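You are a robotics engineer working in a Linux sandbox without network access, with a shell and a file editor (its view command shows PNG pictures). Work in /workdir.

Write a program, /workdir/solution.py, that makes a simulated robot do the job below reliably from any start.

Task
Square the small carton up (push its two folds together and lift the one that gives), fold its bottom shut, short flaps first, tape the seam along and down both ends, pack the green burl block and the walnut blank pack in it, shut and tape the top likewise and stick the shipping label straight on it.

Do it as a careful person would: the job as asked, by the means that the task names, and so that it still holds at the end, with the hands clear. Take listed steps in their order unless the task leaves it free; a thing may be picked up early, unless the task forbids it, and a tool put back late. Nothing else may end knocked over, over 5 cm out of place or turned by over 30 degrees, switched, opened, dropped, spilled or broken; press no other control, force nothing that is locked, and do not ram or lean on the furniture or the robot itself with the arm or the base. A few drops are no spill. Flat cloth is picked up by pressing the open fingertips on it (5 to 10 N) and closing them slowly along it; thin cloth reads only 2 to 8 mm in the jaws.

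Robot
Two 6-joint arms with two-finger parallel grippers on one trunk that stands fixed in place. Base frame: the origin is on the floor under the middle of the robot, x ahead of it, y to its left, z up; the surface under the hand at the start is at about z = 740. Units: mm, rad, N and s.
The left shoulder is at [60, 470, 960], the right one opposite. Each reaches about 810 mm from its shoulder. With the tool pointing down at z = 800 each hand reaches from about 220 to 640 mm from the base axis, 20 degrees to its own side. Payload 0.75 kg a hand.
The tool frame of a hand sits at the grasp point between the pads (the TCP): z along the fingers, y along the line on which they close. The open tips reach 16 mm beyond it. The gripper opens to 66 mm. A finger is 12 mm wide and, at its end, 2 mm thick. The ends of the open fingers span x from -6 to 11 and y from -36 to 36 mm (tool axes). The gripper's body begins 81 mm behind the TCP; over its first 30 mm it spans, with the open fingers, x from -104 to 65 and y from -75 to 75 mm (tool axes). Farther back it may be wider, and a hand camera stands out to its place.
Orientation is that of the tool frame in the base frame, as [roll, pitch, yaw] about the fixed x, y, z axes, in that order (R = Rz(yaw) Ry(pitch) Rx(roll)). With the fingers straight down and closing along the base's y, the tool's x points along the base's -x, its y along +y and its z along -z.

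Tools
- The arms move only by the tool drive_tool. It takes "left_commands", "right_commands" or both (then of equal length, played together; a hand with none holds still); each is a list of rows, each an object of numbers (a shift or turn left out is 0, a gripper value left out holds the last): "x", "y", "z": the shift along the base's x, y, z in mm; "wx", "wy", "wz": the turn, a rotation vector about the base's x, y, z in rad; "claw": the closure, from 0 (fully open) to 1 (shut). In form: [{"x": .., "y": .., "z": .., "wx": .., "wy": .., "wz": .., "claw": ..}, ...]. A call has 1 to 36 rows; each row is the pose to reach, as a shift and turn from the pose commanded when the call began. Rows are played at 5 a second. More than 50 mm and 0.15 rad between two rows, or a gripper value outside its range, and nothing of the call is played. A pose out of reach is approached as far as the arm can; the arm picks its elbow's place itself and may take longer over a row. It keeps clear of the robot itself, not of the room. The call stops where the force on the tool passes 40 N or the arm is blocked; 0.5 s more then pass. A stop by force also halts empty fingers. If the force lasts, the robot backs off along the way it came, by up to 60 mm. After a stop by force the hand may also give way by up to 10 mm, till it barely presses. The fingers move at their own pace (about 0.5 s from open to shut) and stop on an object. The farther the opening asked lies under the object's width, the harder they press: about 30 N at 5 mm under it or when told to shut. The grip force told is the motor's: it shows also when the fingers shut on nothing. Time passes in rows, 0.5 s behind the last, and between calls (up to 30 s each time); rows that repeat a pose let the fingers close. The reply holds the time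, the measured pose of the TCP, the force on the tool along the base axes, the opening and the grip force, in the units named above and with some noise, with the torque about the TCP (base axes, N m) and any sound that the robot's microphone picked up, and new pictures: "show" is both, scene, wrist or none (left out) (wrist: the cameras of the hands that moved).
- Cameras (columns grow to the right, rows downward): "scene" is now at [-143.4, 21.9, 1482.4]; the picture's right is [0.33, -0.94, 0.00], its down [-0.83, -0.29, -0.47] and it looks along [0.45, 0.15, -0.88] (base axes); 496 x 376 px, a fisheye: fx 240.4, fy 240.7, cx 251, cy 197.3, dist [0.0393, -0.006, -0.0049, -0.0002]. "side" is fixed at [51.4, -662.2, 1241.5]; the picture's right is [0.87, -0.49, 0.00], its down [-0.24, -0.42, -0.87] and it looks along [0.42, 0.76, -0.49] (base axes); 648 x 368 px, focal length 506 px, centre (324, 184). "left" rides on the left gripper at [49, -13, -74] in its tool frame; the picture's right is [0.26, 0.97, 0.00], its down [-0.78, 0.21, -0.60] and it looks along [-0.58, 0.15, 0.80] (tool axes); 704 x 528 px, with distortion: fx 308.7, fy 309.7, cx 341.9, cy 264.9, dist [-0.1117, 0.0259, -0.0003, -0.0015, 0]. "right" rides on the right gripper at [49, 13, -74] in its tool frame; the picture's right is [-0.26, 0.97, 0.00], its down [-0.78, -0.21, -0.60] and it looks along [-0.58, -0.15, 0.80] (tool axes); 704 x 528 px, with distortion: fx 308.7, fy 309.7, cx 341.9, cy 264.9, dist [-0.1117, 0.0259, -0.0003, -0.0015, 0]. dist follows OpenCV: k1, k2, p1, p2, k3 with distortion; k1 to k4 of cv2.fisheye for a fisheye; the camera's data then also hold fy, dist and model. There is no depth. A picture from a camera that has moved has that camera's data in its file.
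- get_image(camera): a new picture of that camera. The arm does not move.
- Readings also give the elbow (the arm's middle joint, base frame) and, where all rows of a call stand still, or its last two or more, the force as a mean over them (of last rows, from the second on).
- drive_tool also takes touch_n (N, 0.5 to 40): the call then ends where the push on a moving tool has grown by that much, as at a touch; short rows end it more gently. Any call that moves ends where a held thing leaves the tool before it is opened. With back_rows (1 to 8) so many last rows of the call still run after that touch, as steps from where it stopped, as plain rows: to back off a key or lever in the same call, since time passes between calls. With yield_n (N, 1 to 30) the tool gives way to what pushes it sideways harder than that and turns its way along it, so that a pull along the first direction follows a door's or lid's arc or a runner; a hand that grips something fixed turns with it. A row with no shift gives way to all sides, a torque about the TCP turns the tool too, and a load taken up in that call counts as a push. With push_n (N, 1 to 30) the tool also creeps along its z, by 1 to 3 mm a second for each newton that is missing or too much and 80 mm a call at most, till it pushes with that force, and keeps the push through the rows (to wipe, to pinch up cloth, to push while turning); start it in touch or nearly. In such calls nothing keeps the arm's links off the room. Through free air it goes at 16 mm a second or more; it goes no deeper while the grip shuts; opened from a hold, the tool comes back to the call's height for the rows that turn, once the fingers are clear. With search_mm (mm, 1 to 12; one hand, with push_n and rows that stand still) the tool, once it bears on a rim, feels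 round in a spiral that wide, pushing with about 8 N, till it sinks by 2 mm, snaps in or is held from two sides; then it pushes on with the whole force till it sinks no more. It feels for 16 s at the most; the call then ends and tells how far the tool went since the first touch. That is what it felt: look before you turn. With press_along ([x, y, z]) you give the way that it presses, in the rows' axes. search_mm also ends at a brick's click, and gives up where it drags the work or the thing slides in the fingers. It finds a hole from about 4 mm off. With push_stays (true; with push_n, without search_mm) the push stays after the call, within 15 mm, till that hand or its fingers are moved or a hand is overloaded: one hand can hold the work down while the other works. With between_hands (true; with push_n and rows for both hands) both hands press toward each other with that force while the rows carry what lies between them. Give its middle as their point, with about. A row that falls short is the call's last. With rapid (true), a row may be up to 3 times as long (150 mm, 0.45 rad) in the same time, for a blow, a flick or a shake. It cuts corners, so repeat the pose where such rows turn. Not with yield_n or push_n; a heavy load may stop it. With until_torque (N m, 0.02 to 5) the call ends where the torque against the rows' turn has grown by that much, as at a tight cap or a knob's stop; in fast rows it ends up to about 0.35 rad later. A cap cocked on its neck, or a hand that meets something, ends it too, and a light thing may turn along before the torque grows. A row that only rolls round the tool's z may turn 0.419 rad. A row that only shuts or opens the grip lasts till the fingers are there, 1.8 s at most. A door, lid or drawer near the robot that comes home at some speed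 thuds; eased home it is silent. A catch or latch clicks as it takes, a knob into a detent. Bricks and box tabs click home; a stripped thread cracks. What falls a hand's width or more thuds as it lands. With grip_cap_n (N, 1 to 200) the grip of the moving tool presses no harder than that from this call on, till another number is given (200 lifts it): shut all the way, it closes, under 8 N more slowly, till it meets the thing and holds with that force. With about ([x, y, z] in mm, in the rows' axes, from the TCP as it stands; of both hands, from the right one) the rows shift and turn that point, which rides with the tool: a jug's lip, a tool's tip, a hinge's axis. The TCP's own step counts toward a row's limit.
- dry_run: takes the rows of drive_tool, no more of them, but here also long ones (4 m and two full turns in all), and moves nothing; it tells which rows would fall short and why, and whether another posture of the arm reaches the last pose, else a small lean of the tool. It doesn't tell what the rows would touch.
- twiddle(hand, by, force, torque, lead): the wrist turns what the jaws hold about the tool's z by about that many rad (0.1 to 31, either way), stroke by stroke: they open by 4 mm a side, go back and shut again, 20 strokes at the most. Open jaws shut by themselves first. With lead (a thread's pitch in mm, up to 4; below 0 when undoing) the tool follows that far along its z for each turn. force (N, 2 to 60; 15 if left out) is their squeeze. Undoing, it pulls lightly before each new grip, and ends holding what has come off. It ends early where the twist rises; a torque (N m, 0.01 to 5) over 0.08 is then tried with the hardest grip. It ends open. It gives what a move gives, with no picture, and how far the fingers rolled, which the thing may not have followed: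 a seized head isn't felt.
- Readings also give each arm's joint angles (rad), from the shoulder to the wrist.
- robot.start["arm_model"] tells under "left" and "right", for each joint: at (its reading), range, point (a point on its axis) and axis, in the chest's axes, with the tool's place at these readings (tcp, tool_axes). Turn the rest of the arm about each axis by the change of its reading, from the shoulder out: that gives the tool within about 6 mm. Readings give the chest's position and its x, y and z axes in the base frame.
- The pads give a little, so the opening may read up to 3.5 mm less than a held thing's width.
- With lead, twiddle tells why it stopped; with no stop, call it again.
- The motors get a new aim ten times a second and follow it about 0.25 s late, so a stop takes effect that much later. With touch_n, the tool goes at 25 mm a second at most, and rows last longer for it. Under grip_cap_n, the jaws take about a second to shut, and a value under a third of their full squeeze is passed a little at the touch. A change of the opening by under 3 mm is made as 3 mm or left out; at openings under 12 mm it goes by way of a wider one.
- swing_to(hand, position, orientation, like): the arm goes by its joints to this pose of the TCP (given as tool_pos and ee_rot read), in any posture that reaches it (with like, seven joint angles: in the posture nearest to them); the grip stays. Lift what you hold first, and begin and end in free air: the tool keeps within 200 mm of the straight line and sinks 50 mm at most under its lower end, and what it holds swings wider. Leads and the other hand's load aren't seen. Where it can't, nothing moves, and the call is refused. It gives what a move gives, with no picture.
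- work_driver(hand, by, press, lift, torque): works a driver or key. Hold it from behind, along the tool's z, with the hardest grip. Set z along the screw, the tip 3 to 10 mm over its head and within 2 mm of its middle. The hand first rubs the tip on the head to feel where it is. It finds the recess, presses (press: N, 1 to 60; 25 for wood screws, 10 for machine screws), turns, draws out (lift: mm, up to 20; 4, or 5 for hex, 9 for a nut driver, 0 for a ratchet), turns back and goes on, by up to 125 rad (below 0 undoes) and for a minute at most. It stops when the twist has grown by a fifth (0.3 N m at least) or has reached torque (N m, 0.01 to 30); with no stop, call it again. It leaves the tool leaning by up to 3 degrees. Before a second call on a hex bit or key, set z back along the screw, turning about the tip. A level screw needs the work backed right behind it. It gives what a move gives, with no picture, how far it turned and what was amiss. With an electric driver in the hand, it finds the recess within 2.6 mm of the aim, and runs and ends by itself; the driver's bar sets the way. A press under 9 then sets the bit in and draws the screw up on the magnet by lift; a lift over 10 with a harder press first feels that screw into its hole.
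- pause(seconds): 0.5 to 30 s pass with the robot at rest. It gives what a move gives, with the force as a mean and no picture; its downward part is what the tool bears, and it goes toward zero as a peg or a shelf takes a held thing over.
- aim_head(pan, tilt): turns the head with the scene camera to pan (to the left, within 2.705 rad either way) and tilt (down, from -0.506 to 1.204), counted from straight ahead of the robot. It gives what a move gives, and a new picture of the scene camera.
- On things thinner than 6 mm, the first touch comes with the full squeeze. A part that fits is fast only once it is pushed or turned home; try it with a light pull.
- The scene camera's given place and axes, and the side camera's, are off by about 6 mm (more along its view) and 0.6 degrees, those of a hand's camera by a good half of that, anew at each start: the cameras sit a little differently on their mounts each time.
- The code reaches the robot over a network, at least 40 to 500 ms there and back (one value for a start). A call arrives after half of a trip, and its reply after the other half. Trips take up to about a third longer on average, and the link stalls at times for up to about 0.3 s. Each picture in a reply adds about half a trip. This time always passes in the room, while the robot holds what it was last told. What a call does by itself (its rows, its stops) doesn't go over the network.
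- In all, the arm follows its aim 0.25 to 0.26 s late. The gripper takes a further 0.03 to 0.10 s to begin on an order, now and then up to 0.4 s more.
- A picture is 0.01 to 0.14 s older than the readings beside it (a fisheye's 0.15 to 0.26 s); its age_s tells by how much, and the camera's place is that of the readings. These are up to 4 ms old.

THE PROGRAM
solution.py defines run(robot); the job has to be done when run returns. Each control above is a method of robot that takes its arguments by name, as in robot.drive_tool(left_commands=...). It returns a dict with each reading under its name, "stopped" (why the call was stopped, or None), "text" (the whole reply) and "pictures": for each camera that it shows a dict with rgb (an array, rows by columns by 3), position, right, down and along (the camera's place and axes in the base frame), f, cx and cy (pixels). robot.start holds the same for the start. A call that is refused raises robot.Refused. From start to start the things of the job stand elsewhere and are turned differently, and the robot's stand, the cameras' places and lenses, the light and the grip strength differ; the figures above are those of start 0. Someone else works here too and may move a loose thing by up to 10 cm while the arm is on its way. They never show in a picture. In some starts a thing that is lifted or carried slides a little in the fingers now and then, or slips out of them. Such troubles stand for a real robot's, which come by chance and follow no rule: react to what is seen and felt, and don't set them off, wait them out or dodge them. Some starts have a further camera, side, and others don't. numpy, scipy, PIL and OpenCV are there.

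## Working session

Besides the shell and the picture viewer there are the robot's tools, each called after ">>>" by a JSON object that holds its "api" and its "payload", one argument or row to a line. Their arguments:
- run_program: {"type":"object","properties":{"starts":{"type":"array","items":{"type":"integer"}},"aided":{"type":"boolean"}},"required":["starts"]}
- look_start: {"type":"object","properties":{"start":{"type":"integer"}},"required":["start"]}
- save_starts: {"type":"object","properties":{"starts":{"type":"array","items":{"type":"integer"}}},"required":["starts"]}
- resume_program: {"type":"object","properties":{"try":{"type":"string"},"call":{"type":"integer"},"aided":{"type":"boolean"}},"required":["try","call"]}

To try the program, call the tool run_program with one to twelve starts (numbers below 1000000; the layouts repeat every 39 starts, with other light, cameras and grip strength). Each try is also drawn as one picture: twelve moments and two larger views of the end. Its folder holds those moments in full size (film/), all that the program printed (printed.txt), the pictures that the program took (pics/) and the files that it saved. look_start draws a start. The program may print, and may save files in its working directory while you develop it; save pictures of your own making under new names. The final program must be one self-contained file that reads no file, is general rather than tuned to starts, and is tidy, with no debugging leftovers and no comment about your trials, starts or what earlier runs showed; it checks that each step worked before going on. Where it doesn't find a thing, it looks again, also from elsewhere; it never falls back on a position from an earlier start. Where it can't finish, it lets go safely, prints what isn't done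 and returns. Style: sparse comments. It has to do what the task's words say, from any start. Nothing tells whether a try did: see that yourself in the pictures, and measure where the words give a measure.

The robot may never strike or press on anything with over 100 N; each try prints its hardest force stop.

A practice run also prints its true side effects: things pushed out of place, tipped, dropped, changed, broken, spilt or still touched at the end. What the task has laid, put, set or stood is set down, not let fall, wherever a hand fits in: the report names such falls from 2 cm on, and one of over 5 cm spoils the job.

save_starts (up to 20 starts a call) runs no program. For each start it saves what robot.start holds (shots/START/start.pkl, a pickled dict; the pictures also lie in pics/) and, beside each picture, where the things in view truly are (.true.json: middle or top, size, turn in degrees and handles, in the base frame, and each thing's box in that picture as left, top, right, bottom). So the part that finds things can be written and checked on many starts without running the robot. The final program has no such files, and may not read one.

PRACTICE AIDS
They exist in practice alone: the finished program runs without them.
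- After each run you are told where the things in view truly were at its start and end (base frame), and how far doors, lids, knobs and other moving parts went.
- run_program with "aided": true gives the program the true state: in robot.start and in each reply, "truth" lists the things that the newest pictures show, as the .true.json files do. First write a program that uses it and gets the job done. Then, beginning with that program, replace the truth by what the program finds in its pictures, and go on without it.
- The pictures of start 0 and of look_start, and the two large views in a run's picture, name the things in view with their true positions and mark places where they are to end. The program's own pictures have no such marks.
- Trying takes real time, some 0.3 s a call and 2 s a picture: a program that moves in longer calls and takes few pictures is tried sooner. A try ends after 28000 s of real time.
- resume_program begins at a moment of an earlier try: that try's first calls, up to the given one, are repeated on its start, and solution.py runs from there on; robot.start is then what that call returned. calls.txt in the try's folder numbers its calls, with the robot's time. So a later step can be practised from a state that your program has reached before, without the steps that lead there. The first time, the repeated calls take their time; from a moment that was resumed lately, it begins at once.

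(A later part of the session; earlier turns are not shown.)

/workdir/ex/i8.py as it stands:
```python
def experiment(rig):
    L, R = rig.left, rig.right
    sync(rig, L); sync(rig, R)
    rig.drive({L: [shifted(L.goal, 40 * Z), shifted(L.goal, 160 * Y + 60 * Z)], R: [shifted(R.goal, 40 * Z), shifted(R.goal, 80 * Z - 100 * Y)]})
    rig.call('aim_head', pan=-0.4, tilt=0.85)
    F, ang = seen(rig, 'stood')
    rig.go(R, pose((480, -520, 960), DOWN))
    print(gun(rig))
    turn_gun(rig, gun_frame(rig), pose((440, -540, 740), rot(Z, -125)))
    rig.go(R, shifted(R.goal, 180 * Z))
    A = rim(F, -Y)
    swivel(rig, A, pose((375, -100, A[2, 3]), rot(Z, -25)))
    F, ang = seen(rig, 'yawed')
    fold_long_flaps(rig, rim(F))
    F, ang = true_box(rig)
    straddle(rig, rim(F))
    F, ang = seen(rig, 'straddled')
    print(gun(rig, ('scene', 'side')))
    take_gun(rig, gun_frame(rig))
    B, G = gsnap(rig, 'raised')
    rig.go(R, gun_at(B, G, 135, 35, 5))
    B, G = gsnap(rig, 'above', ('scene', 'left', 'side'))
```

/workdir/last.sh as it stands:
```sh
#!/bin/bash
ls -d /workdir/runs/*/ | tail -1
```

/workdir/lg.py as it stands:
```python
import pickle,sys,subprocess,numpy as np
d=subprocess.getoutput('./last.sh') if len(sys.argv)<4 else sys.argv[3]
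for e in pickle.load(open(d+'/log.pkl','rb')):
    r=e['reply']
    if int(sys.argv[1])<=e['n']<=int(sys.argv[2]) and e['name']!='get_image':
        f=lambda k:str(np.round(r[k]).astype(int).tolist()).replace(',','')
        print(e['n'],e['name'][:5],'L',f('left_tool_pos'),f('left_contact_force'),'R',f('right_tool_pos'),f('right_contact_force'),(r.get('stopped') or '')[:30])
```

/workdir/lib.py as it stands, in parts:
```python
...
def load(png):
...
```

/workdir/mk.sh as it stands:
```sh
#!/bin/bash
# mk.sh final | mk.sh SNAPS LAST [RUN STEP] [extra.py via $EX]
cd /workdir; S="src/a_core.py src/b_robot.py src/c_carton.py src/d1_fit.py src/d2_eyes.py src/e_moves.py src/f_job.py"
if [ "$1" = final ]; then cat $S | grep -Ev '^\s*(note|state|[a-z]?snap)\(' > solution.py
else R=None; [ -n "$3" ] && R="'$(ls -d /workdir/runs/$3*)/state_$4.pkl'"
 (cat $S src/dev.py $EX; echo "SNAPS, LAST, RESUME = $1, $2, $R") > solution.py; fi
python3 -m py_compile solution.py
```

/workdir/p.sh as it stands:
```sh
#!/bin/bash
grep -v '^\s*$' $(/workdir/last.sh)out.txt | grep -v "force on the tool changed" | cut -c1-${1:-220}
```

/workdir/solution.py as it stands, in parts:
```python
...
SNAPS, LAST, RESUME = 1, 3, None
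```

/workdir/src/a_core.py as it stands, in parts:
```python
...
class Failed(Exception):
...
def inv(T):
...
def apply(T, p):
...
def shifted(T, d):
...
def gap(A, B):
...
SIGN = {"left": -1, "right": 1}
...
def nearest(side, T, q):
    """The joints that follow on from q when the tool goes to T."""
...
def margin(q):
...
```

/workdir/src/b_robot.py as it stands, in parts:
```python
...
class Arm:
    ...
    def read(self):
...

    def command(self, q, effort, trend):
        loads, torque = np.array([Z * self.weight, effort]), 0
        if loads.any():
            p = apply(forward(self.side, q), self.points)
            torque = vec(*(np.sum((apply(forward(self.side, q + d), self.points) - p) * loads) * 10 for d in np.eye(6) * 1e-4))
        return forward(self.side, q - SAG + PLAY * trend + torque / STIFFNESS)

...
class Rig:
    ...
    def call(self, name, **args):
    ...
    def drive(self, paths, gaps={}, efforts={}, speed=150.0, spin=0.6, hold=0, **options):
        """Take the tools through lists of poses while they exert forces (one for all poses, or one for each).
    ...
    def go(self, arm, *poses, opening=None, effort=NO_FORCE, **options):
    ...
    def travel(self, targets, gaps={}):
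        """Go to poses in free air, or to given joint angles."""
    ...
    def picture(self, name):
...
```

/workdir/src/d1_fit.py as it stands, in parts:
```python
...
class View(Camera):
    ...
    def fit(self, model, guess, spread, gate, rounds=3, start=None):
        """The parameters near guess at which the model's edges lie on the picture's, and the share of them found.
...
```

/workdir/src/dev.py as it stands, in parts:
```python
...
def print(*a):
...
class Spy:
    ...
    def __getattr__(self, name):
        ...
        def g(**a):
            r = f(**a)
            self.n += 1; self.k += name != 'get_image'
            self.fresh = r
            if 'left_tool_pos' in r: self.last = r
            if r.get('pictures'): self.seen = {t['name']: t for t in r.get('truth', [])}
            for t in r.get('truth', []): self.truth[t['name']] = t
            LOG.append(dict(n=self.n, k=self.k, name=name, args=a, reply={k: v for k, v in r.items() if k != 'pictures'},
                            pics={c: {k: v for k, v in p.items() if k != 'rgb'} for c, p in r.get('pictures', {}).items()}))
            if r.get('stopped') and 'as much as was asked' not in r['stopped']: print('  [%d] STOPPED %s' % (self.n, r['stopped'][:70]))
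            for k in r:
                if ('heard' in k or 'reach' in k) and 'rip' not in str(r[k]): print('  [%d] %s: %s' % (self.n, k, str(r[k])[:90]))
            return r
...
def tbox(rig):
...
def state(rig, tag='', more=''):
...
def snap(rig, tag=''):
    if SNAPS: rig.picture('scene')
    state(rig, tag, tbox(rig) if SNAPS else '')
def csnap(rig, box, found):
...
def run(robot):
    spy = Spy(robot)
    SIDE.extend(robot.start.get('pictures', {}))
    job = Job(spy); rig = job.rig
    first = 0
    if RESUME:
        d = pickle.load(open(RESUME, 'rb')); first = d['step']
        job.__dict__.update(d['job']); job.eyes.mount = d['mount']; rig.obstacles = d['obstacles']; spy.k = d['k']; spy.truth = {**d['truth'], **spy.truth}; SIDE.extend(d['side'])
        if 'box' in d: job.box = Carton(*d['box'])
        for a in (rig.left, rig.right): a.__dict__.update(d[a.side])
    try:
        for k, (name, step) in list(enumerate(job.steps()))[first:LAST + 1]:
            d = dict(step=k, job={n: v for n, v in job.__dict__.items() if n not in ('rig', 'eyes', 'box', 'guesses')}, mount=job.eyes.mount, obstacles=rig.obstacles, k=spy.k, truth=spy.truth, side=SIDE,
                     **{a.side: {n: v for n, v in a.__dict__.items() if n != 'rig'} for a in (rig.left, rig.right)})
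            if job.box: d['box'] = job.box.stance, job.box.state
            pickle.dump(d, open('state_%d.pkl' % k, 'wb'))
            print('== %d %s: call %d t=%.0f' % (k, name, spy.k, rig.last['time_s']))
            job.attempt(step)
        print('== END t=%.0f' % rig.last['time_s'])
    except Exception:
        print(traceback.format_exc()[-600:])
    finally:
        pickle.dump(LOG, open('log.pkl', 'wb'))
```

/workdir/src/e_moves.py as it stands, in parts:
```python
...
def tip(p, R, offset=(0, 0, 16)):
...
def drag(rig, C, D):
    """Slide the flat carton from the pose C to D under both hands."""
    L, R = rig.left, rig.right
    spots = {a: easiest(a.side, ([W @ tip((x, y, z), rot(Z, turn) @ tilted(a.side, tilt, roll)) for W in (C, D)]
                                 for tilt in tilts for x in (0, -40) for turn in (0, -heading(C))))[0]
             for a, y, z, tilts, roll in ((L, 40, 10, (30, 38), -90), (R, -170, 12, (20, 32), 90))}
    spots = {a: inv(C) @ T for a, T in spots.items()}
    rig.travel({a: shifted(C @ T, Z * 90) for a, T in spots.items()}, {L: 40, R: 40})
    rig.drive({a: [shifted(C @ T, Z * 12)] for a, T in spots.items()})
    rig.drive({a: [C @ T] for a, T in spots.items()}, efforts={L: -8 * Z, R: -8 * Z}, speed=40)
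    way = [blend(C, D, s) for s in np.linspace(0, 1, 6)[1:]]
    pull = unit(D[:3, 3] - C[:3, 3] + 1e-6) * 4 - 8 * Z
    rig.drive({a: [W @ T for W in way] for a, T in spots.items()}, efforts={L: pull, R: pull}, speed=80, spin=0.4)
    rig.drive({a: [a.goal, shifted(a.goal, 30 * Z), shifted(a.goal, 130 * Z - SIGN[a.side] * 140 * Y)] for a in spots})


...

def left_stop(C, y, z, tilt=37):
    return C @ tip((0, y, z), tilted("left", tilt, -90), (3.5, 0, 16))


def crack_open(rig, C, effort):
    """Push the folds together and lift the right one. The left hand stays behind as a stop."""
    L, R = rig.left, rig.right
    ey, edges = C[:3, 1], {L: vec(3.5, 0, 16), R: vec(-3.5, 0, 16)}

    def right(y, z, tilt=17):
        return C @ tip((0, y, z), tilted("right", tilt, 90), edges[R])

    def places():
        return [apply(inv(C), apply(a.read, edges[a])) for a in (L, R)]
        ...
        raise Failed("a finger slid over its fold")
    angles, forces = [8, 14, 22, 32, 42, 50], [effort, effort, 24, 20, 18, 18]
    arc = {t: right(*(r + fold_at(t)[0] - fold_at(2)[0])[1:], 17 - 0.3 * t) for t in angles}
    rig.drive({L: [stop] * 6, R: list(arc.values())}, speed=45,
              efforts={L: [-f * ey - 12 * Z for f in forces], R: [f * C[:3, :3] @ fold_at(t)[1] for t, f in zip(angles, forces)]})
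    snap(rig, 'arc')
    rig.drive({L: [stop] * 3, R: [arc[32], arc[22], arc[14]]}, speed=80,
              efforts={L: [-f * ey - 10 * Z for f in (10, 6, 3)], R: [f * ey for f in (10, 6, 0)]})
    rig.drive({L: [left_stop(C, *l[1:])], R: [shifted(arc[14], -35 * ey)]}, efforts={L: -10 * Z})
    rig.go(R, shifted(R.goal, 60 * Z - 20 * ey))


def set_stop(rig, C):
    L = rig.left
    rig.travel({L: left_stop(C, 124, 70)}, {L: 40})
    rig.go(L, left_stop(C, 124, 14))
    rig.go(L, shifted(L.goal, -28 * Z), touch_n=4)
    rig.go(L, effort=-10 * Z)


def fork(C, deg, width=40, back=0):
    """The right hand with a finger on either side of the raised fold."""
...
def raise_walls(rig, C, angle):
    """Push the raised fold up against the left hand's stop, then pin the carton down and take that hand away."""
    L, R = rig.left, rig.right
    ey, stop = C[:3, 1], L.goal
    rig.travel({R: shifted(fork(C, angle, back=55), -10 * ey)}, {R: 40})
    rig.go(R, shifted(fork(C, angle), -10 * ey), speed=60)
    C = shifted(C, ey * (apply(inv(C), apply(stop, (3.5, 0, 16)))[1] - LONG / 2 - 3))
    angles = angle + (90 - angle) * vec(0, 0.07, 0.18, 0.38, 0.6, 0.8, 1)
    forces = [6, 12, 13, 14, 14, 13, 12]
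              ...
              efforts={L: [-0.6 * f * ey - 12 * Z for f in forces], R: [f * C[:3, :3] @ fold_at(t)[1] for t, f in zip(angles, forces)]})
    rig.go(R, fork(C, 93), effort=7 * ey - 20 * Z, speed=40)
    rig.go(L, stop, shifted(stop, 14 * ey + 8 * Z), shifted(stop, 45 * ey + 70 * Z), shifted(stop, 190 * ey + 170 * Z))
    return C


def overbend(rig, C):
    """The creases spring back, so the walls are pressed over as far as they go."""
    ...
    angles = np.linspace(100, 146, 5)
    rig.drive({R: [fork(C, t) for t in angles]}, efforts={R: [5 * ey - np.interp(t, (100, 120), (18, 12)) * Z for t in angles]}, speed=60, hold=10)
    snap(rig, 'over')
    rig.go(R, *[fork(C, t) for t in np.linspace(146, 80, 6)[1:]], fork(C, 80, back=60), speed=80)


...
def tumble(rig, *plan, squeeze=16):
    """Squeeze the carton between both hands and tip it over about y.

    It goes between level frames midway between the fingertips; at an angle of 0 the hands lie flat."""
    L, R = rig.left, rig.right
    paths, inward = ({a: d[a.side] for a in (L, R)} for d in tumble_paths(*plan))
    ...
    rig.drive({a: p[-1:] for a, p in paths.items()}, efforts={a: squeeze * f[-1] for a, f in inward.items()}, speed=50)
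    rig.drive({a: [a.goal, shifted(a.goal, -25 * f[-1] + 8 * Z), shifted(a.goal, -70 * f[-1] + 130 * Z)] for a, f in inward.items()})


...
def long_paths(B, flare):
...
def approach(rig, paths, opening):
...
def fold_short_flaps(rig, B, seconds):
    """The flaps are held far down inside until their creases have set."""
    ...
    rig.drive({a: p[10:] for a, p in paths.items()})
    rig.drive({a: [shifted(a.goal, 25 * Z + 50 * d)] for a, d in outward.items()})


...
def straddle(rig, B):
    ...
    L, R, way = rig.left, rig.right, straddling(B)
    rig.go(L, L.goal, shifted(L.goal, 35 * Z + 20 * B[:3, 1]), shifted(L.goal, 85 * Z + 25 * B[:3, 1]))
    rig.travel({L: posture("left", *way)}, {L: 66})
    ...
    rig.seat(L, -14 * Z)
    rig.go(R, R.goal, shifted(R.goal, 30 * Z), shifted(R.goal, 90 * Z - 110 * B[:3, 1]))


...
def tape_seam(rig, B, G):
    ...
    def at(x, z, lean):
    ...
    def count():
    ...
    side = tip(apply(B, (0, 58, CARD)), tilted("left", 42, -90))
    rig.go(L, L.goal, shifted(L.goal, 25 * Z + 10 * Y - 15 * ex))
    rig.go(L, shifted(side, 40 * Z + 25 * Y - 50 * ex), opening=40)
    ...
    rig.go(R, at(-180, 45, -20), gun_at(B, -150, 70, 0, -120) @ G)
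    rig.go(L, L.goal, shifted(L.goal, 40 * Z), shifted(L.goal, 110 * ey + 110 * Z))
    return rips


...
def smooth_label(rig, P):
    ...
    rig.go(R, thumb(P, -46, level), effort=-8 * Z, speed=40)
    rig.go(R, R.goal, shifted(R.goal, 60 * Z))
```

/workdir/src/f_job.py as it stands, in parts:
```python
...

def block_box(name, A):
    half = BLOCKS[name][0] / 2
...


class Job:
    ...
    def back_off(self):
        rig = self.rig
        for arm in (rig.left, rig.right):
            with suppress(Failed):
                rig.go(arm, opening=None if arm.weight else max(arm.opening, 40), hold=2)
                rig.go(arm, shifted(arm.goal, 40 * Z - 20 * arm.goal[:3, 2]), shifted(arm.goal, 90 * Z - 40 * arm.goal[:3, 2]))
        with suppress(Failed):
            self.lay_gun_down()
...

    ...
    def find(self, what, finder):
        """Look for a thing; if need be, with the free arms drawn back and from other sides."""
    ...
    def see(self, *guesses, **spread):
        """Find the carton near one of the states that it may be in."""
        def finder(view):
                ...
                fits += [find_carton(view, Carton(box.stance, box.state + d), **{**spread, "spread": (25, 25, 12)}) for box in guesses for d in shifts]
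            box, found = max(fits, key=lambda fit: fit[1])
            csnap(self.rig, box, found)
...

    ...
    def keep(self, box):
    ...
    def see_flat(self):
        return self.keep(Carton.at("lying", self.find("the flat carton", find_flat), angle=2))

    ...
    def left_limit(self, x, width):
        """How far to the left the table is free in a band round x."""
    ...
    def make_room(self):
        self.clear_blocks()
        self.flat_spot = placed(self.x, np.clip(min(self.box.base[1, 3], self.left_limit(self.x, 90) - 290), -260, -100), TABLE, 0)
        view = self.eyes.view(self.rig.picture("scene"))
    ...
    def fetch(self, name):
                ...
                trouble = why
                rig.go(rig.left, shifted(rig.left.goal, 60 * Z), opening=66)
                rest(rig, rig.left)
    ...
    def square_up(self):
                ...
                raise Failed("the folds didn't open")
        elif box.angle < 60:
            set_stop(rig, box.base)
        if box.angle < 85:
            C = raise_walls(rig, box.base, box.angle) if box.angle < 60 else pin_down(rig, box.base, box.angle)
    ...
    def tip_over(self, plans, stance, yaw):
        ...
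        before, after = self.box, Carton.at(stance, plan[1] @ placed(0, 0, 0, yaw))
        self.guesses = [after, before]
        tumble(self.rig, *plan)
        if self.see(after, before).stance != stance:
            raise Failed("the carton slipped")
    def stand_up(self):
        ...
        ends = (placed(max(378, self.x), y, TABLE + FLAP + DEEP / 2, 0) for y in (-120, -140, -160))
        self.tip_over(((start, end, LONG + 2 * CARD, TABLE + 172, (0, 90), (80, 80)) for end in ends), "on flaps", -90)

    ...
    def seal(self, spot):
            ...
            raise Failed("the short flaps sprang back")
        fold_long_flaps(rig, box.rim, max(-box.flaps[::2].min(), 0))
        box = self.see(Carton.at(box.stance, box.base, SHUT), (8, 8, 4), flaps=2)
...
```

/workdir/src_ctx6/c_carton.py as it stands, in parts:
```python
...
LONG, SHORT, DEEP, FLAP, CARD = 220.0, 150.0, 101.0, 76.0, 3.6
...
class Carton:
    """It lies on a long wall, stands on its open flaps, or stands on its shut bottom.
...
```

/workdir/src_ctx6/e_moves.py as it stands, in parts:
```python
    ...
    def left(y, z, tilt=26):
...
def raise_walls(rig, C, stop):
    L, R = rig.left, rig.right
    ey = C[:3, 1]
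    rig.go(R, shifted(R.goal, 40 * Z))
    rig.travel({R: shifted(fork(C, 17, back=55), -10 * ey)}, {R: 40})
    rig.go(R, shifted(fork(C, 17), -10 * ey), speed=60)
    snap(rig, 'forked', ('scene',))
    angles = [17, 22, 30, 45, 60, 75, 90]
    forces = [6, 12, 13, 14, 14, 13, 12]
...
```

```bash
cd /workdir; python3 lg.py 38 77; grep -n "def overbend" -A12 src_ctx6/e_moves.py | cut -c1-200; python3 - <<'E'
import pickle
for e in pickle.load(open('runs/067_start32/log.pkl','rb')):
    t=[(x['name'][13:],x['now']) for x in e['reply'].get('truth',[]) if x['name'].endswith('wall')]
    if t and e['n']>55: print(e['n'],e['reply'].get('time_s'),t)
E
ls runs/067*/pics | grep png | tr '\n' ' '
```

```text
38 drive L [368 24 754] [1 -2 4] R [385 -364 797] [1 1 0] 
39 drive L [370 26 757] [0 -2 15] R [383 -400 795] [1 0 -2] 
40 drive L [371 26 758] [0 -2 14] R [382 -421 854] [-1 0 -1] 
42 drive L [371 26 758] [0 -2 14] R [386 -375 842] [0 0 1] 
43 swing L [371 26 758] [0 -3 14] R [383 -374 837] [1 1 1] 
44 drive L [371 26 758] [0 -2 13] R [382 -340 794] [0 0 0] 
45 drive L [375 33 758] [-2 3 5] R [385 -245 891] [1 -2 1] stopped in row 18 (left hand):
46 drive L [379 36 758] [1 0 -2] R [385 -247 890] [1 -2 1] 
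47 drive L [373 55 878] [0 -1 -2] R [384 -245 890] [2 0 1] 
48 drive L [374 54 878] [1 -1 -1] R [384 -246 887] [-1 1 0] 
49 drive L [374 54 878] [0 -1 -2] R [381 -274 1006] [-1 1 -1] 
50 drive L [270 418 1099] [2 -1 0] R [266 -422 1088] [0 1 -1] 
51 swing L [270 420 1091] [2 0 1] R [266 -422 1088] [0 -1 -2] 
52 swing L [270 420 1092] [2 -1 2] R [269 -421 1090] [-1 -1 -3] 
54 drive L [383 93 820] [-1 1 0] R [270 -421 1090] [0 0 -1] 
55 drive L [382 92 764] [-1 1 0] R [270 -421 1090] [-1 -1 -1] 
56 drive L [383 91 751] [1 0 3] R [270 -421 1090] [1 1 0] stopped in row 1 (left hand): 
57 drive L [382 92 751] [2 -2 6] R [270 -421 1090] [0 0 0] 
58 drive L [382 92 751] [1 -2 4] R [383 -322 839] [0 0 1] 
59 drive L [382 92 751] [2 -2 5] R [383 -287 796] [-2 0 1] 
60 drive L [377 89 751] [0 3 5] R [376 -133 896] [-1 -2 6] 
61 drive L [377 89 751] [0 6 4] R [376 -131 894] [-3 -5 22] 
62 drive L [384 284 928] [3 0 0] R [376 -129 894] [0 1 20] 
63 drive L [383 284 929] [1 -1 0] R [386 -27 857] [-5 -11 28] 
65 drive L [383 284 929] [2 -2 -1] R [381 -205 936] [1 0 -1] 
66 drive L [270 421 1102] [0 0 -2] R [266 -424 1088] [0 0 -2] 
67 swing L [270 420 1092] [2 -1 1] R [266 -424 1088] [-1 1 -2] 
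69 drive L [389 124 917] [0 0 1] R [380 -198 915] [0 0 1] 
70 drive L [389 120 828] [-1 1 2] R [382 -191 827] [-1 -1 1] 
71 drive L [389 94 828] [-3 1 1] R [382 -167 826] [-2 -1 1] 
72 drive L [386 91 827] [0 12 0] R [381 -163 824] [-2 -12 1] 
73 drive L [383 12 904] [-2 15 -2] R [377 -248 911] [-2 -13 4] 
75 drive L [378 7 860] [-2 9 -1] R [377 -248 862] [-2 -7 3] 
76 drive L [382 80 985] [2 -1 -1] R [380 -321 988] [0 0 -2] 
97:def overbend(rig, C, angle):
98-    R, ey = rig.right, C[:3, 1]
99-    angles = np.linspace(100, angle, 5)
100-    rig.push({R: [fork(C, t) for t in angles]}, efforts={R: [5 * ey - np.interp(t, (100, 120), (18, 12)) * Z for t in angles]}, speed=60, hold=3)
101-    snap(rig, 'over', ('scene',))
102-    rig.push({R: [fork(C, t) for t in np.linspace(angle, 80, 6)[1:]] + [fork(C, 80, back=60)]}, speed=80)
103-
104-
105-def tumble_paths(start, end, width, top, angles, tilts):
106-    """Both hands' ways, and the directions that they squeeze in."""
107-    way = [(blend(start, end, s) @ pose(R=rot(Y, np.interp(s, (0, 1), angles))), np.interp(s, (0, 1), tilts)) for s in np.linspace(0, 1, 9)]
108-    way = way[:1] + [(shifted(W, (top - W[2, 3]) * Z), t) for W, t in way] + [(shifted(way[-1][0], -3 * Z), tilts[1])]
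109-    paths = {a: [W @ tip((0, -s * width / 2, 0), tilted(a, t, 90)) for W, t in way] for a, s in SIGN.items()}
56 106.3 [('left wall', 20.2), ('back wall', 159.8)]
57 107.7 [('left wall', 20.2), ('back wall', 159.8)]
58 110.7 [('left wall', 20.2), ('back wall', 159.8)]
59 112.5 [('left wall', 17.8), ('back wall', 162.2)]
60 117.3 [('left wall', 98.4), ('back wall', 81.6)]
61 118.9 [('left wall', 99.4), ('back wall', 80.6)]
62 122.4 [('back wall', 79.5), ('left wall', 100.5)]
63 128.0 [('back wall', 45.0), ('left wall', 135.0)]
64 None [('right wall', 135.0), ('back wall', 45.0), ('left wall', 135.0)]
65 132.3 [('right wall', 86.1), ('back wall', 93.9), ('left wall', 86.1)]
66 137.5 [('right wall', 86.1)]
67 138.5 [('right wall', 86.1)]
69 146.3 [('left wall', 86.1), ('back wall', 93.9)]
70 147.8 [('left wall', 86.1), ('back wall', 93.9)]
71 149.2 [('left wall', 86.2), ('back wall', 93.8)]
72 151.0 [('left wall', 79.9), ('back wall', 100.1)]
73 155.9 [('left wall', 71.1), ('back wall', 108.9)]
74 None [('left wall', 70.9), ('back wall', 109.1)]
75 158.0 [('left wall', 62.7), ('back wall', 117.3)]
76 160.8 [('left wall', 64.3), ('back wall', 115.7)]
77 None [('left wall', 64.3), ('back wall', 115.7)]
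000_left.png 000_right.png 000_scene.png 000_side.png 005_scene.png 006_scene.png 007_scene.png 008_scene.png 009_scene.png 010_scene.png 011_scene.png 012_scene.png 013_scene.png 024_scene.png 025_scene.png 026_scene.png 034_scene.png 045_scene.png 050_scene.png 066_scene.png 081_scene.png 086_scene.png 094_scene.png 097_scene.png 
```

View /workdir/runs/067_start32/film.png

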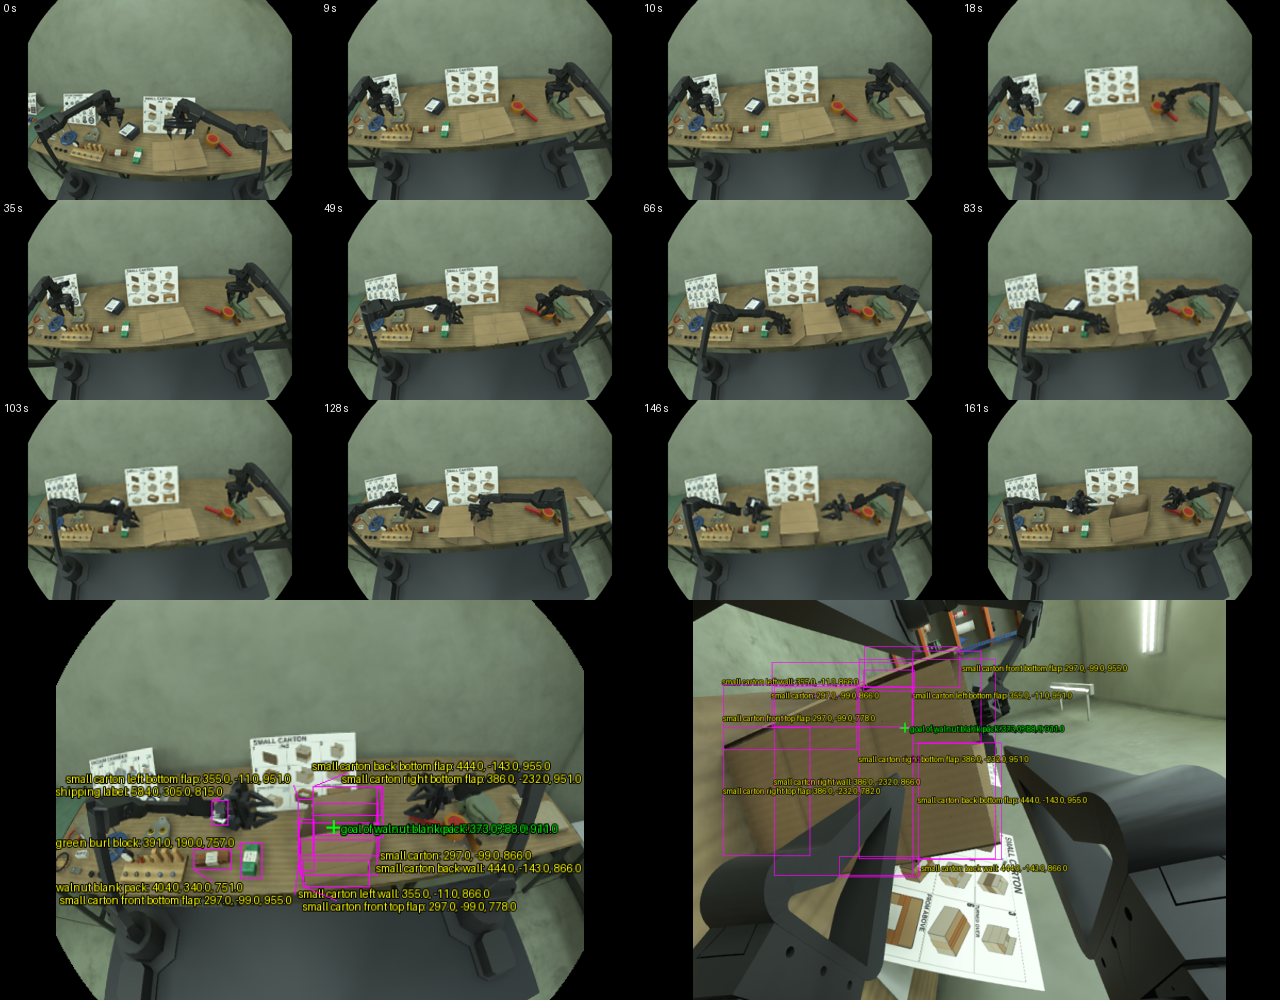

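```bash
cd /workdir
python3 - <<'E'
def sub(p,*pairs):
    s=open(p).read()
    for a,b in pairs:
        assert s.count(a)==1,(s.count(a),a)
        s=s.replace(a,b)
    open(p,'w').write(s)
open('/workdir/ed.py','w').write('''def sub(p,*pairs):
    p='/workdir/src/'+p; s=open(p).read()
    for a,b in pairs:
        assert s.count(a)==1,(s.count(a),a)
        s=s.replace(a,b)
    open(p,'w').write(s)
''')
sub('src/e_moves.py',
('''"""Push the folds together and lift the right one. The left hand stays behind as a stop."""''','''"""Push the folds together and lift the right one."""'''),
('''    rig.drive({L: [left_stop(C, *l[1:])], R: [shifted(arc[14], -35 * ey)]}, efforts={L: -10 * Z})
    rig.go(R, shifted(R.goal, 60 * Z - 20 * ey))
''','''    rig.drive({L: [shifted(stop, 15 * ey + 10 * Z), left_stop(C, 150, 70)], R: [shifted(arc[14], -35 * ey), shifted(arc[14], 60 * Z - 55 * ey)]})
'''),
('def left_stop(C, y, z, tilt=37)','def left_stop(C, y, z, tilt=39)'),
('''def set_stop(rig, C):
    L = rig.left
    rig.travel({L: left_stop(C, 124, 70)}, {L: 40})
    rig.go(L, left_stop(C, 124, 14))
    rig.go(L, shifted(L.goal, -28 * Z), touch_n=4)
    rig.go(L, effort=-10 * Z)


''',''),
('''    ey, stop = C[:3, 1], L.goal
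    rig.travel({R: shifted(fork(C, angle, back=55), -10 * ey)}, {R: 40})
    rig.go(R, shifted(fork(C, angle), -10 * ey), speed=60)
    C = shifted(C, ey * (apply(inv(C), apply(stop, (3.5, 0, 16)))[1] - LONG / 2 - 3))
    angles = angle + (90 - angle)''','''    ey = C[:3, 1]
    rig.travel({L: left_stop(C, 122, 70), R: shifted(fork(C, angle, back=55), -10 * ey)}, {L: 40, R: 40})
    rig.drive({L: [left_stop(C, 122, 14)], R: [shifted(fork(C, angle), -10 * ey)]}, speed=60)
    rig.go(L, shifted(L.goal, -28 * Z), touch_n=4)
    C, stop = shifted(C, 7 * ey), L.goal
    angles = angle + (86 - angle)'''),
('''    rig.go(R, fork(C, 93), effort=7 * ey - 20 * Z, speed=40)
    rig.go(L, stop''','''    snap(rig, 'raised')
    rig.go(R, fork(C, 89), effort=7 * ey - 20 * Z, speed=40)
    rig.go(L, stop'''),
('def overbend(rig, C):','def overbend(rig, C, seconds):'),
('''speed=60, hold=10)
''','''speed=60)
    rig.call("pause", seconds=seconds)
'''),
('def tumble_paths(start, end, width, top, angles, tilts):','def tumble_paths(start, end, width, top, angles, tilts, skew=0):'),
('W @ tip((0, -s * width / 2, 0), tilted','W @ tip((0, -s * width / 2, s * skew / 2), tilted'),
('''at an angle of 0 the hands lie flat."""''','''at an angle of 0 the hands lie flat.
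    With a skew the right hand takes it higher than the left, which keeps loose walls from folding back."""'''),
)
sub('src/f_job.py',
('''        elif box.angle < 60:
            set_stop(rig, box.base)
''',''),
('overbend(rig, C)','overbend(rig, C, 5 + 5 * self.tries)'),
('(0, 90), (80, 80))','(0, 90), (80, 80), 16)'),
('''        self.guesses = [after, before]
        tumble(self.rig, *plan)
        if self.see(after, before).stance''','''        self.guesses = [after, before]
        tumble(self.rig, *plan)
        if self.see(after, before, walls=12).stance'''),
('''            box, found = max(fits, key=lambda fit: fit[1])''','''            box, found = max(fits, key=lambda fit: fit[1])'''),
)
sub('src/dev.py',
("if r.get('pictures'): self.seen =","if 'truth' in r: self.seen ="),
('''    if SNAPS: rig.picture('scene')
    state(rig, tag, tbox(rig) if SNAPS else '')''','''    state(rig, tag, tbox(rig))'''),
('''            print('== %d %s: call %d t=%.0f' % (k, name, spy.k, rig.last['time_s']))
''','''            print('== %d %s: call %d t=%.0f' % (k, name, spy.k, rig.last['time_s']))
            if k > LAST: break
'''),
("[first:LAST + 1]","[first:]"),
)
E
./mk.sh 1 9
```

```text
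(no output)
```

>>> {"api": "run_program", "payload": {
  "starts": [32],
  "aided": true
}}

```text
start 32: the program ran to its end; ended at 467 s after 159 calls; force stops 0; side effects: none; picture: runs/068_start32/film.png
truly, at the start (base frame, mm): small carton middle [417.0, -20.0, 742.0], turned -84.0 degrees; green burl block middle [390.0, 190.0, 757.0], turned -5.0 degrees; small carton inside top [373.0, -24.0, 818.0], turned -84.0 degrees; walnut blank pack middle [404.0, 340.0, 751.0], turned 96.0 degrees; shipping label middle [584.0, 305.0, 815.0], turned -118.0 degrees; small carton front bottom flap middle [329.0, -29.0, 742.0], turned to 0.0 degrees (shut 90.0, open 0.0); small carton left bottom flap middle [329.0, 6.0, 748.0], turned to 0.0 degrees (shut 90.0, open 0.0); small carton back bottom flap middle [345.0, -178.0, 751.0], turned to 0.0 degrees (shut 90.0, open 0.0); small carton left wall middle [413.0, 15.0, 748.0], turned to 2.0 degrees (shut 90.0, open 0.0); maple pen blank middle [397.0, 465.0, 785.0], turned -90.0 degrees; small carton back wall middle [433.0, -169.0, 751.0], turned to 178.0 degrees (shut 90.0, open 0.0); maple pen blank middle [397.0, 510.0, 785.0], turned -90.0 degrees; label feeder middle [607.0, 292.0, 777.0], turned -118.0 degrees; blue sealing ring middle [331.0, 481.0, 767.0], turned -90.0 degrees; small carton left top flap middle [498.0, 24.0, 748.0], turned to 0.0 degrees (shut 90.0, open 0.0); small carton front top flap middle [505.0, -10.0, 742.0], turned to 0.0 degrees (shut 90.0, open 0.0)
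truly, at the end (base frame, mm): small carton middle [381.0, -196.0, 866.0], turned -35.0 degrees; green burl block middle [388.0, 268.0, 757.0], turned -1.0 degrees; small carton inside top [425.0, -133.0, 911.0], turned -35.0 degrees; walnut blank pack middle [406.0, 357.0, 751.0], turned 92.0 degrees; shipping label middle [584.0, 305.0, 815.0], turned -118.0 degrees; small carton front bottom flap middle [380.0, -197.0, 955.0], turned to -1.5 degrees (shut 90.0, open 0.0); maple pen blank middle [397.0, 465.0, 785.0], turned -90.0 degrees; blue sealing ring middle [331.0, 481.0, 767.0], turned -90.0 degrees; maple pen blank middle [397.0, 510.0, 785.0], turned -90.0 degrees; blue sealing ring middle [331.0, 537.0, 767.0], turned -90.0 degrees; maple pen blank middle [397.0, 555.0, 785.0], turned -90.0 degrees; small carton right bottom flap middle [484.0, -175.0, 913.0], turned to 90.0 degrees (shut 90.0, open 0.0); wide steel washer middle [331.0, 593.0, 767.0], turned -90.0 degrees; small carton left bottom flap middle [365.0, -90.0, 915.0], turned to 87.9 degrees (shut 90.0, open 0.0); push-in hose tail middle [397.0, 598.0, 769.0], turned -90.0 degrees; fittings board middle [365.0, 590.0, 755.0], turned -90.0 degrees
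truly, parts that move: small carton front bottom flap turns from 90 (shut) to 0 (open) degrees: 0 at the start, -4.3 to 0.7 on the way, -1.5 at the end; small carton left bottom flap turns from 90 (shut) to 0 (open) degrees: 0 at the start, -0.1 to 144.6 on the way, 87.9 at the end; small carton back bottom flap turns from 90 (shut) to 0 (open) degrees: 0 at the start, -2.7 to 0 on the way, -1.4 at the end; small carton left wall turns from 90 (shut) to 0 (open) degrees: 2 at the start, 2 to 135 on the way, 90.5 at the end; small carton back wall turns from 90 (shut) to 0 (open) degrees: 178 at the start, 45 to 178 on the way, 89.5 at the end; small carton left top flap turns from 90 (shut) to 0 (open) degrees: 0 at the start, 0 to 0.1 on the way, 0.1 at the end; small carton front top flap turns from 90 (shut) to 0 (open) degrees: 0 at the start, -4.6 to 3.8 on the way, -0.2 at the end; small carton back top flap turns from 90 (shut) to 0 (open) degrees: 0 at the start, 0 to 6.9 on the way, 0.8 at the end
```

```bash
cd /workdir; ./p.sh
```

```text
== 0 look the table over: call 0 t=0
[8 t9] green [391 190 740] y-4 true [390 190 757] y-5 t0; walnu [406 341 740] y-84 true [404 340 751] y96 t0;
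== 1 make room: call 5 t=9
[10 t9] green [391 190 740] y-4 true [390 190 757] y-5 t0; walnu [406 341 740] y-84 true [404 340 751] y96 t0;
  spot [ 360.  -127.1] parking [ 450. -570.] -125
== 2 square the carton up: call 12 t=35
[21 t35] green [391 190 740] y-4 true [390 190 757] y-5 t0; walnu [406 341 740] y-84 true [404 340 751] y96 t0;
[35 t62] pressed [ -1.4 130.8   0.4] [   6.1 -240.9    5.5] | L e[-3 2 0] F[2 18 8] g40 | R e[4 2 1] F[-1 -20 0] g40 
[36 t66] arc | L e[-3 2 0] F[4 9 4] g40 | R e[5 6 7] F[0 -11 9] g40 lying [374 -102 0 57 0 0 0 0 0]
[39 t71] see lying [377 -100 1 18 0 0 -1 -1 0] 0.89 true lying [375 -101 0 18 0 0 0 0 0]
[45 t86] raised | L e[1 7 2] F[-8 23 19] g39 | R e[10 -18 -4] F[-2 -19 8] g53 lying [385 -75 1 62 0 0 0 0 0]
  [47] STOPPED stopped in row 8 (right hand): the held thing left the tool; the comma
[50 t102] over | L e[-2 1 -2] F[1 -1 0] g40 | R e[-4 -5 -13] F[-1 -3 2] g42 TILTED [376 65 785] z[100 -1 0] ang2
[54 t112] see lying [347 -21 1 82 0 0 0 -6 0] 0.50 true ?
  FAILED: the walls sprang back
[60 t122] see lying [380 129 0 5 1 2 0 -1 0] 0.81 true ?
[61 t122] green [390 269 740] y-1 true [388 268 757] y-1 t0; walnu [406 362 740] y-87 true [406 357 751] y92 t0;
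[75 t157] pressed [ -0.3 127.2   0.3] [   9.3 -243.5    7.3] | L e[-1 1 0] F[2 20 6] g40 | R e[6 1 3] F[2 -21 0] g39 
[76 t161] arc | L e[-1 1 0] F[3 7 6] g40 | R e[5 6 7] F[1 -8 6] g39 lying [350 -115 1 58 0 0 0 0 0]
[79 t166] see lying [354 -114 1 14 0 0 0 -1 0] 0.86 true lying [352 -114 1 14 0 0 0 0 0]
[85 t181] raised | L e[-1 2 0] F[0 4 6] g40 | R e[1 3 3] F[0 -3 4] g38 lying [352 -108 1 88 0 0 0 0 0]
  [88] STOPPED stopped in row 12 (right hand): the held thing left the tool; the comm
[90 t202] over | L e[0 4 10] F[1 0 0] g40 | R e[7 6 19] F[-2 -7 24] g41 lying [359 -84 0 135 0 0 0 0 0]
[95 t212] see lying [354 -100 0 92 0 0 2 -1 2] 0.84 true lying [352 -101 0 92 0 0 0 0 0]
== 3 stand it on end: call 76 t=212
[99 t225] squeezed | L e[0 -2 -1] F[-2 18 3] g50 | R e[2 1 -1] F[-3 -18 3] g50 
[100 t230] turned | L e[3 5 -10] F[-2 15 -2] g51 | R e[0 2 2] F[-2 -13 5] g51 flaps [376 -115 -92 78 47 0 0 0 0]
[103 t234] see flaps [377 -116 -93 82 0 0 -2 -1 0] 0.79 true flaps [375 -116 -92 82 0 0 0 0 0]
== 4 shut and tape the bottom: call 83 t=234
[106 t248] flap | L e[0 1 -7] F[2 -2 -1] g50 | R e[-1 0 -2] F[-1 -1 3] g3 
[110 t254] see flaps [386 -116 -29 91 0 -2 -5 -2 1] 0.75 true flaps [386 -117 -28 92 0 -2 0 0 0]
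[115 t283] short140 | L e[10 -1 7] F[10 -8 10] g34 | R e[-3 7 7] F[-9 4 12] g33 flaps [387 -113 -28 92 0 -4 145 -3 144]
  FAILED: the right hand can't reach [ 537. -193. 1053.]
[120 t294] see flaps [382 -113 -31 91 0 0 86 -3 87] 0.78 true flaps [381 -114 -30 92 -1 -2 88 -2 87]
[124 t324] short140 | L e[11 -1 6] F[13 -11 9] g33 | R e[-4 5 4] F[-10 4 10] g33 flaps [384 -109 -30 92 -1 -2 146 -2 145]
  FAILED: the right hand can't reach [ 510. -181. 1041.]
[130 t338] see flaps [379 -109 -31 90 0 0 87 -3 87] 0.79 true flaps [379 -110 -31 91 -1 -2 89 -2 88]
[134 t374] short140 | L e[12 1 7] F[13 -12 10] g33 | R e[-2 6 5] F[-8 6 10] g33 flaps [382 -104 -31 91 -1 -2 146 -2 144]
  FAILED: the right hand can't reach [ 527. -192. 1053.]
[140 t388] see flaps [377 -105 -32 90 0 1 87 -4 88] 0.79 true flaps [377 -107 -31 91 -2 -2 89 -2 88]
[144 t430] short140 | L e[11 -1 7] F[11 -10 9] g34 | R e[-2 5 4] F[-9 5 9] g33 flaps [380 -101 -31 91 -1 -1 147 -1 144]
  FAILED: the right hand can't reach [ 525. -189. 1053.]
[150 t443] see flaps [375 -101 -32 91 0 1 87 -4 88] 0.81 true flaps [375 -102 -32 91 -1 -1 89 -2 88]
  FAILED: pause was refused: 36 is not a number from 0.5 to 30
 line 1624, in seal_bottom
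    self.seal(self.rim_at(np.clip(self.x, 365, 385), -112, -27))
    ~~~~~~~~~^^^^^^^^^^^^^^^^^^^^^^^^^^^^^^^^^^^^^^^^^^^^^^^^^^^
  File "solution.py", line 1637, in seal
    fold_short_flaps(rig, box.rim, 12 + 6 * self.tries)
    ~~~~~~~~~~~~~~~~^^^^^^^^^^^^^^^^^^^^^^^^^^^^^^^^^^^
  File "solution.py", line 1083, in fold_short_flaps
    rig.call("pause", seconds=seconds)
    ~~~~~~~~^^^^^^^^^^^^^^^^^^^^^^^^^^
  File "solution.py", line 335, in call
    raise Failed(f"{name} was refused: {why}")
<run_path>.Failed: pause was refused: 36 is not a number from 0.5 to 30
```

```bash
cd /workdir
python3 - <<'E'
from ed import sub
sub('b_robot.py',
('''    def command(self, q, effort, trend):''','''    def away(self, *shifts):
        """Poses at these shifts from the goal, cut short where the arm doesn't reach so far."""
        def reached(T):
            q = nearest(self.side, T, self.q)
            return q is not None and margin(q) > 0

        cuts = ((1, 1, 1), (0.5, 0.5, 1), (0, 0, 1), (0, 0, 0.6), (0, 0, 0.3))
        return [next(filter(reached, (shifted(self.goal, np.multiply(d, cut)) for cut in cuts)), self.goal) for d in shifts]

    def command(self, q, effort, trend):'''))
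sub('e_moves.py',
('{a: [a.goal, shifted(a.goal, 30 * Z), shifted(a.goal, 130 * Z - SIGN[a.side] * 140 * Y)] for a in spots}','{a: a.away(0, 30 * Z, 130 * Z - SIGN[a.side] * 140 * Y) for a in spots}'),
('''    snap(rig, 'raised')
''','''    snap(rig, 'raised')
    if gap(R.read, R.goal)[0] > 16 and R.force @ ey < -12:
        raise Failed("the walls jam")
'''),
('rig.go(L, stop, shifted(stop, 14 * ey + 8 * Z), shifted(stop, 45 * ey + 70 * Z), shifted(stop, 190 * ey + 170 * Z))','rig.go(L, *L.away(0, 10 * ey + 12 * Z, 40 * ey + 75 * Z, 190 * ey + 170 * Z))'),
('{a: [a.goal, shifted(a.goal, -25 * f[-1] + 8 * Z), shifted(a.goal, -70 * f[-1] + 130 * Z)] for a, f in inward.items()}','{a: a.away(0, -25 * f[-1] + 8 * Z, -70 * f[-1] + 130 * Z) for a, f in inward.items()}'),
('''    rig.drive({a: [shifted(a.goal, 25 * Z + 50 * d)] for a, d in outward.items()})
''',''),
('rig.go(L, L.goal, shifted(L.goal, 35 * Z + 20 * B[:3, 1]), shifted(L.goal, 85 * Z + 25 * B[:3, 1]))','rig.go(L, *L.away(0, 35 * Z + 20 * B[:3, 1], 85 * Z + 25 * B[:3, 1]))'),
('rig.go(R, R.goal, shifted(R.goal, 30 * Z), shifted(R.goal, 90 * Z - 110 * B[:3, 1]))','rig.go(R, *R.away(0, 30 * Z, 90 * Z - 110 * B[:3, 1]))'),
('rig.go(L, L.goal, shifted(L.goal, 25 * Z + 10 * Y - 15 * ex))','rig.go(L, *L.away(0, 25 * Z + 10 * Y - 15 * ex))'),
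('rig.go(L, L.goal, shifted(L.goal, 40 * Z), shifted(L.goal, 110 * ey + 110 * Z))','rig.go(L, *L.away(0, 40 * Z, 110 * ey + 110 * Z))'),
('rig.go(R, R.goal, shifted(R.goal, 60 * Z))','rig.go(R, *R.away(0, 60 * Z))'),
)
sub('f_job.py',
('''        for arm in (rig.left, rig.right):
            with suppress(Failed):
                rig.go(arm, opening=None if arm.weight else max(arm.opening, 40), hold=2)
                rig.go(arm, shifted(arm.goal, 40 * Z - 20 * arm.goal[:3, 2]), shifted(arm.goal, 90 * Z - 40 * arm.goal[:3, 2]))
''','''        for arm in (rig.right, rig.left):
            with suppress(Failed):
                rig.go(arm, arm.read, opening=None if arm.weight else max(arm.opening, 40), hold=2)
                rig.go(arm, *arm.away(20 * Z - 25 * arm.goal[:3, 2], 80 * Z - 55 * arm.goal[:3, 2]), speed=80)
'''),
('self.left_limit(self.x, 90) - 290','self.left_limit(self.x, 75) - 330'),
('(80, 80), 16)','(80, 80), 10)'),
('''        fold_short_flaps(rig, box.rim, 12 + 6 * self.tries)
''','''        fold_short_flaps(rig, box.rim, 12 + 4 * self.tries)
        approach(rig, long_paths(box.rim, flare(box)), 30)
'''),
('max(-box.flaps[::2].min(), 0))','flare(box))'),
('''def block_box(''','''def flare(box):
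    return max(-box.flaps[::2].min(), 0)


def block_box('''),
('''        return self.keep(Carton.at("lying", self.find("the flat carton", find_flat), angle=2))''','''        box = Carton.at("lying", self.find("the flat carton", find_flat), angle=2)
        csnap(self.rig, box, 1)
        return self.keep(box)'''),
('shifted(rig.left.goal, 60 * Z), opening=66)','*rig.left.away(60 * Z), opening=66)'),
)
E
./mk.sh 1 9 068 4; sed -n 80,86p runs/068*/calls.txt | cut -c1-80
```

```text
80 170.5 s drive_tool
81 171.5 s swing_to
82 172.5 s swing_to
83 174.3 s drive_tool
84 175.9 s drive_tool
85 180.7 s drive_tool
86 182.3 s drive_tool
```

```bash
cd /workdir; head -16 runs/068*/calls.txt | cut -c1-80 | tr '\n' ';'; grep -n " 23[3-5]\.[0-9] s" runs/068*/calls.txt
```

```text
1 3.5 s drive_tool;2 4.5 s swing_to;3 5.4 s swing_to;4 7.1 s aim_head;5 8.7 s aim_head;6 9.1 s get_image;7 9.5 s get_image;8 10.0 s get_image;9 10.4 s get_image;10 10.9 s get_image;11 11.4 s get_image;12 11.8 s get_image;13 14.7 s drive_tool;14 16.0 s drive_tool;15 18.3 s drive_tool;16 24.3 s drive_tool;102:102 234.1 s drive_tool
103:103 234.3 s get_image
```

```bash
cd /workdir; sed -i "s/self.k += name != 'get_image'/self.k += 1/; s/spy.k = d\['k'\];/spy.k = spy.n = d['k'];/" src/dev.py; python3 - <<'E'
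import pickle
p='runs/068_start32/state_4.pkl'; d=pickle.load(open(p,'rb')); d['k']=103; pickle.dump(d,open(p,'wb'))
E
./mk.sh 1 9 068 4
```

```text
(no output)
```

>>> {"api": "resume_program", "payload": {
  "try": "068_start32",
  "call": 102,
  "aided": true
}}

```text
start 32: the program ran to its end; ended at 292 s after 15 calls; force stops 0; side effects: none; picture: runs/069_start32/film.png
truly, at the start (base frame, mm): small carton middle [417.0, -20.0, 742.0], turned -84.0 degrees; green burl block middle [390.0, 190.0, 757.0], turned -5.0 degrees; small carton inside top [373.0, -24.0, 818.0], turned -84.0 degrees; walnut blank pack middle [404.0, 340.0, 751.0], turned 96.0 degrees; shipping label middle [584.0, 305.0, 815.0], turned -118.0 degrees; small carton front bottom flap middle [329.0, -29.0, 742.0], turned to 0.0 degrees (shut 90.0, open 0.0); small carton left bottom flap middle [329.0, 6.0, 748.0], turned to 0.0 degrees (shut 90.0, open 0.0); small carton back bottom flap middle [345.0, -178.0, 751.0], turned to 0.0 degrees (shut 90.0, open 0.0); small carton left wall middle [413.0, 15.0, 748.0], turned to 2.0 degrees (shut 90.0, open 0.0); maple pen blank middle [397.0, 465.0, 785.0], turned -90.0 degrees; small carton back wall middle [433.0, -169.0, 751.0], turned to 178.0 degrees (shut 90.0, open 0.0); maple pen blank middle [397.0, 510.0, 785.0], turned -90.0 degrees; label feeder middle [607.0, 292.0, 777.0], turned -118.0 degrees; blue sealing ring middle [331.0, 481.0, 767.0], turned -90.0 degrees; small carton left top flap middle [498.0, 24.0, 748.0], turned to 0.0 degrees (shut 90.0, open 0.0); small carton front top flap middle [505.0, -10.0, 742.0], turned to 0.0 degrees (shut 90.0, open 0.0)
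truly, at the end (base frame, mm): small carton middle [341.0, -181.0, 866.0], turned -30.0 degrees; green burl block middle [388.0, 268.0, 757.0], turned -1.0 degrees; small carton inside top [379.0, -114.0, 911.0], turned -30.0 degrees; walnut blank pack middle [406.0, 357.0, 751.0], turned 92.0 degrees; shipping label middle [584.0, 305.0, 815.0], turned -118.0 degrees; small carton back bottom flap middle [422.0, -49.0, 955.0], turned to -1.5 degrees (shut 90.0, open 0.0); small carton front bottom flap middle [341.0, -182.0, 955.0], turned to -1.5 degrees (shut 90.0, open 0.0); small carton left bottom flap middle [317.0, -79.0, 915.0], turned to 87.4 degrees (shut 90.0, open 0.0); small carton back wall middle [421.0, -50.0, 866.0], turned to 91.6 degrees (shut 90.0, open 0.0); small carton right bottom flap middle [446.0, -151.0, 915.0], turned to 88.1 degrees (shut 90.0, open 0.0); small carton left wall middle [284.0, -59.0, 866.0], turned to 88.4 degrees (shut 90.0, open 0.0); small carton right wall middle [478.0, -171.0, 866.0], turned to 88.4 degrees (shut 90.0, open 0.0); small carton back top flap middle [421.0, -51.0, 778.0], turned to 1.9 degrees (shut 90.0, open 0.0); small carton front top flap middle [341.0, -181.0, 778.0], turned to -0.4 degrees (shut 90.0, open 0.0); small carton left top flap middle [284.0, -59.0, 782.0], turned to 0.0 degrees (shut 90.0, open 0.0); small carton right top flap middle [478.0, -171.0, 782.0], turned to 0.0 degrees (shut 90.0, open 0.0)
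truly, parts that move: small carton front bottom flap turns from 90 (shut) to 0 (open) degrees: 0 at the start, -4.4 to 0.7 on the way, -1.5 at the end; small carton left bottom flap turns from 90 (shut) to 0 (open) degrees: 0 at the start, -0.1 to 144.2 on the way, 87.4 at the end; small carton back bottom flap turns from 90 (shut) to 0 (open) degrees: 0 at the start, -2.3 to 0 on the way, -1.5 at the end; small carton left wall turns from 90 (shut) to 0 (open) degrees: 2 at the start, 2 to 135 on the way, 88.4 at the end; small carton back wall turns from 90 (shut) to 0 (open) degrees: 178 at the start, 45 to 178 on the way, 91.6 at the end; small carton left top flap turns from 90 (shut) to 0 (open) degrees: 0 at the start, 0 to 0 on the way, 0 at the end; small carton front top flap turns from 90 (shut) to 0 (open) degrees: 0 at the start, -3.7 to 3.5 on the way, -0.4 at the end; small carton back top flap turns from 90 (shut) to 0 (open) degrees: 0 at the start, 0 to 7.3 on the way, 1.9 at the end
```

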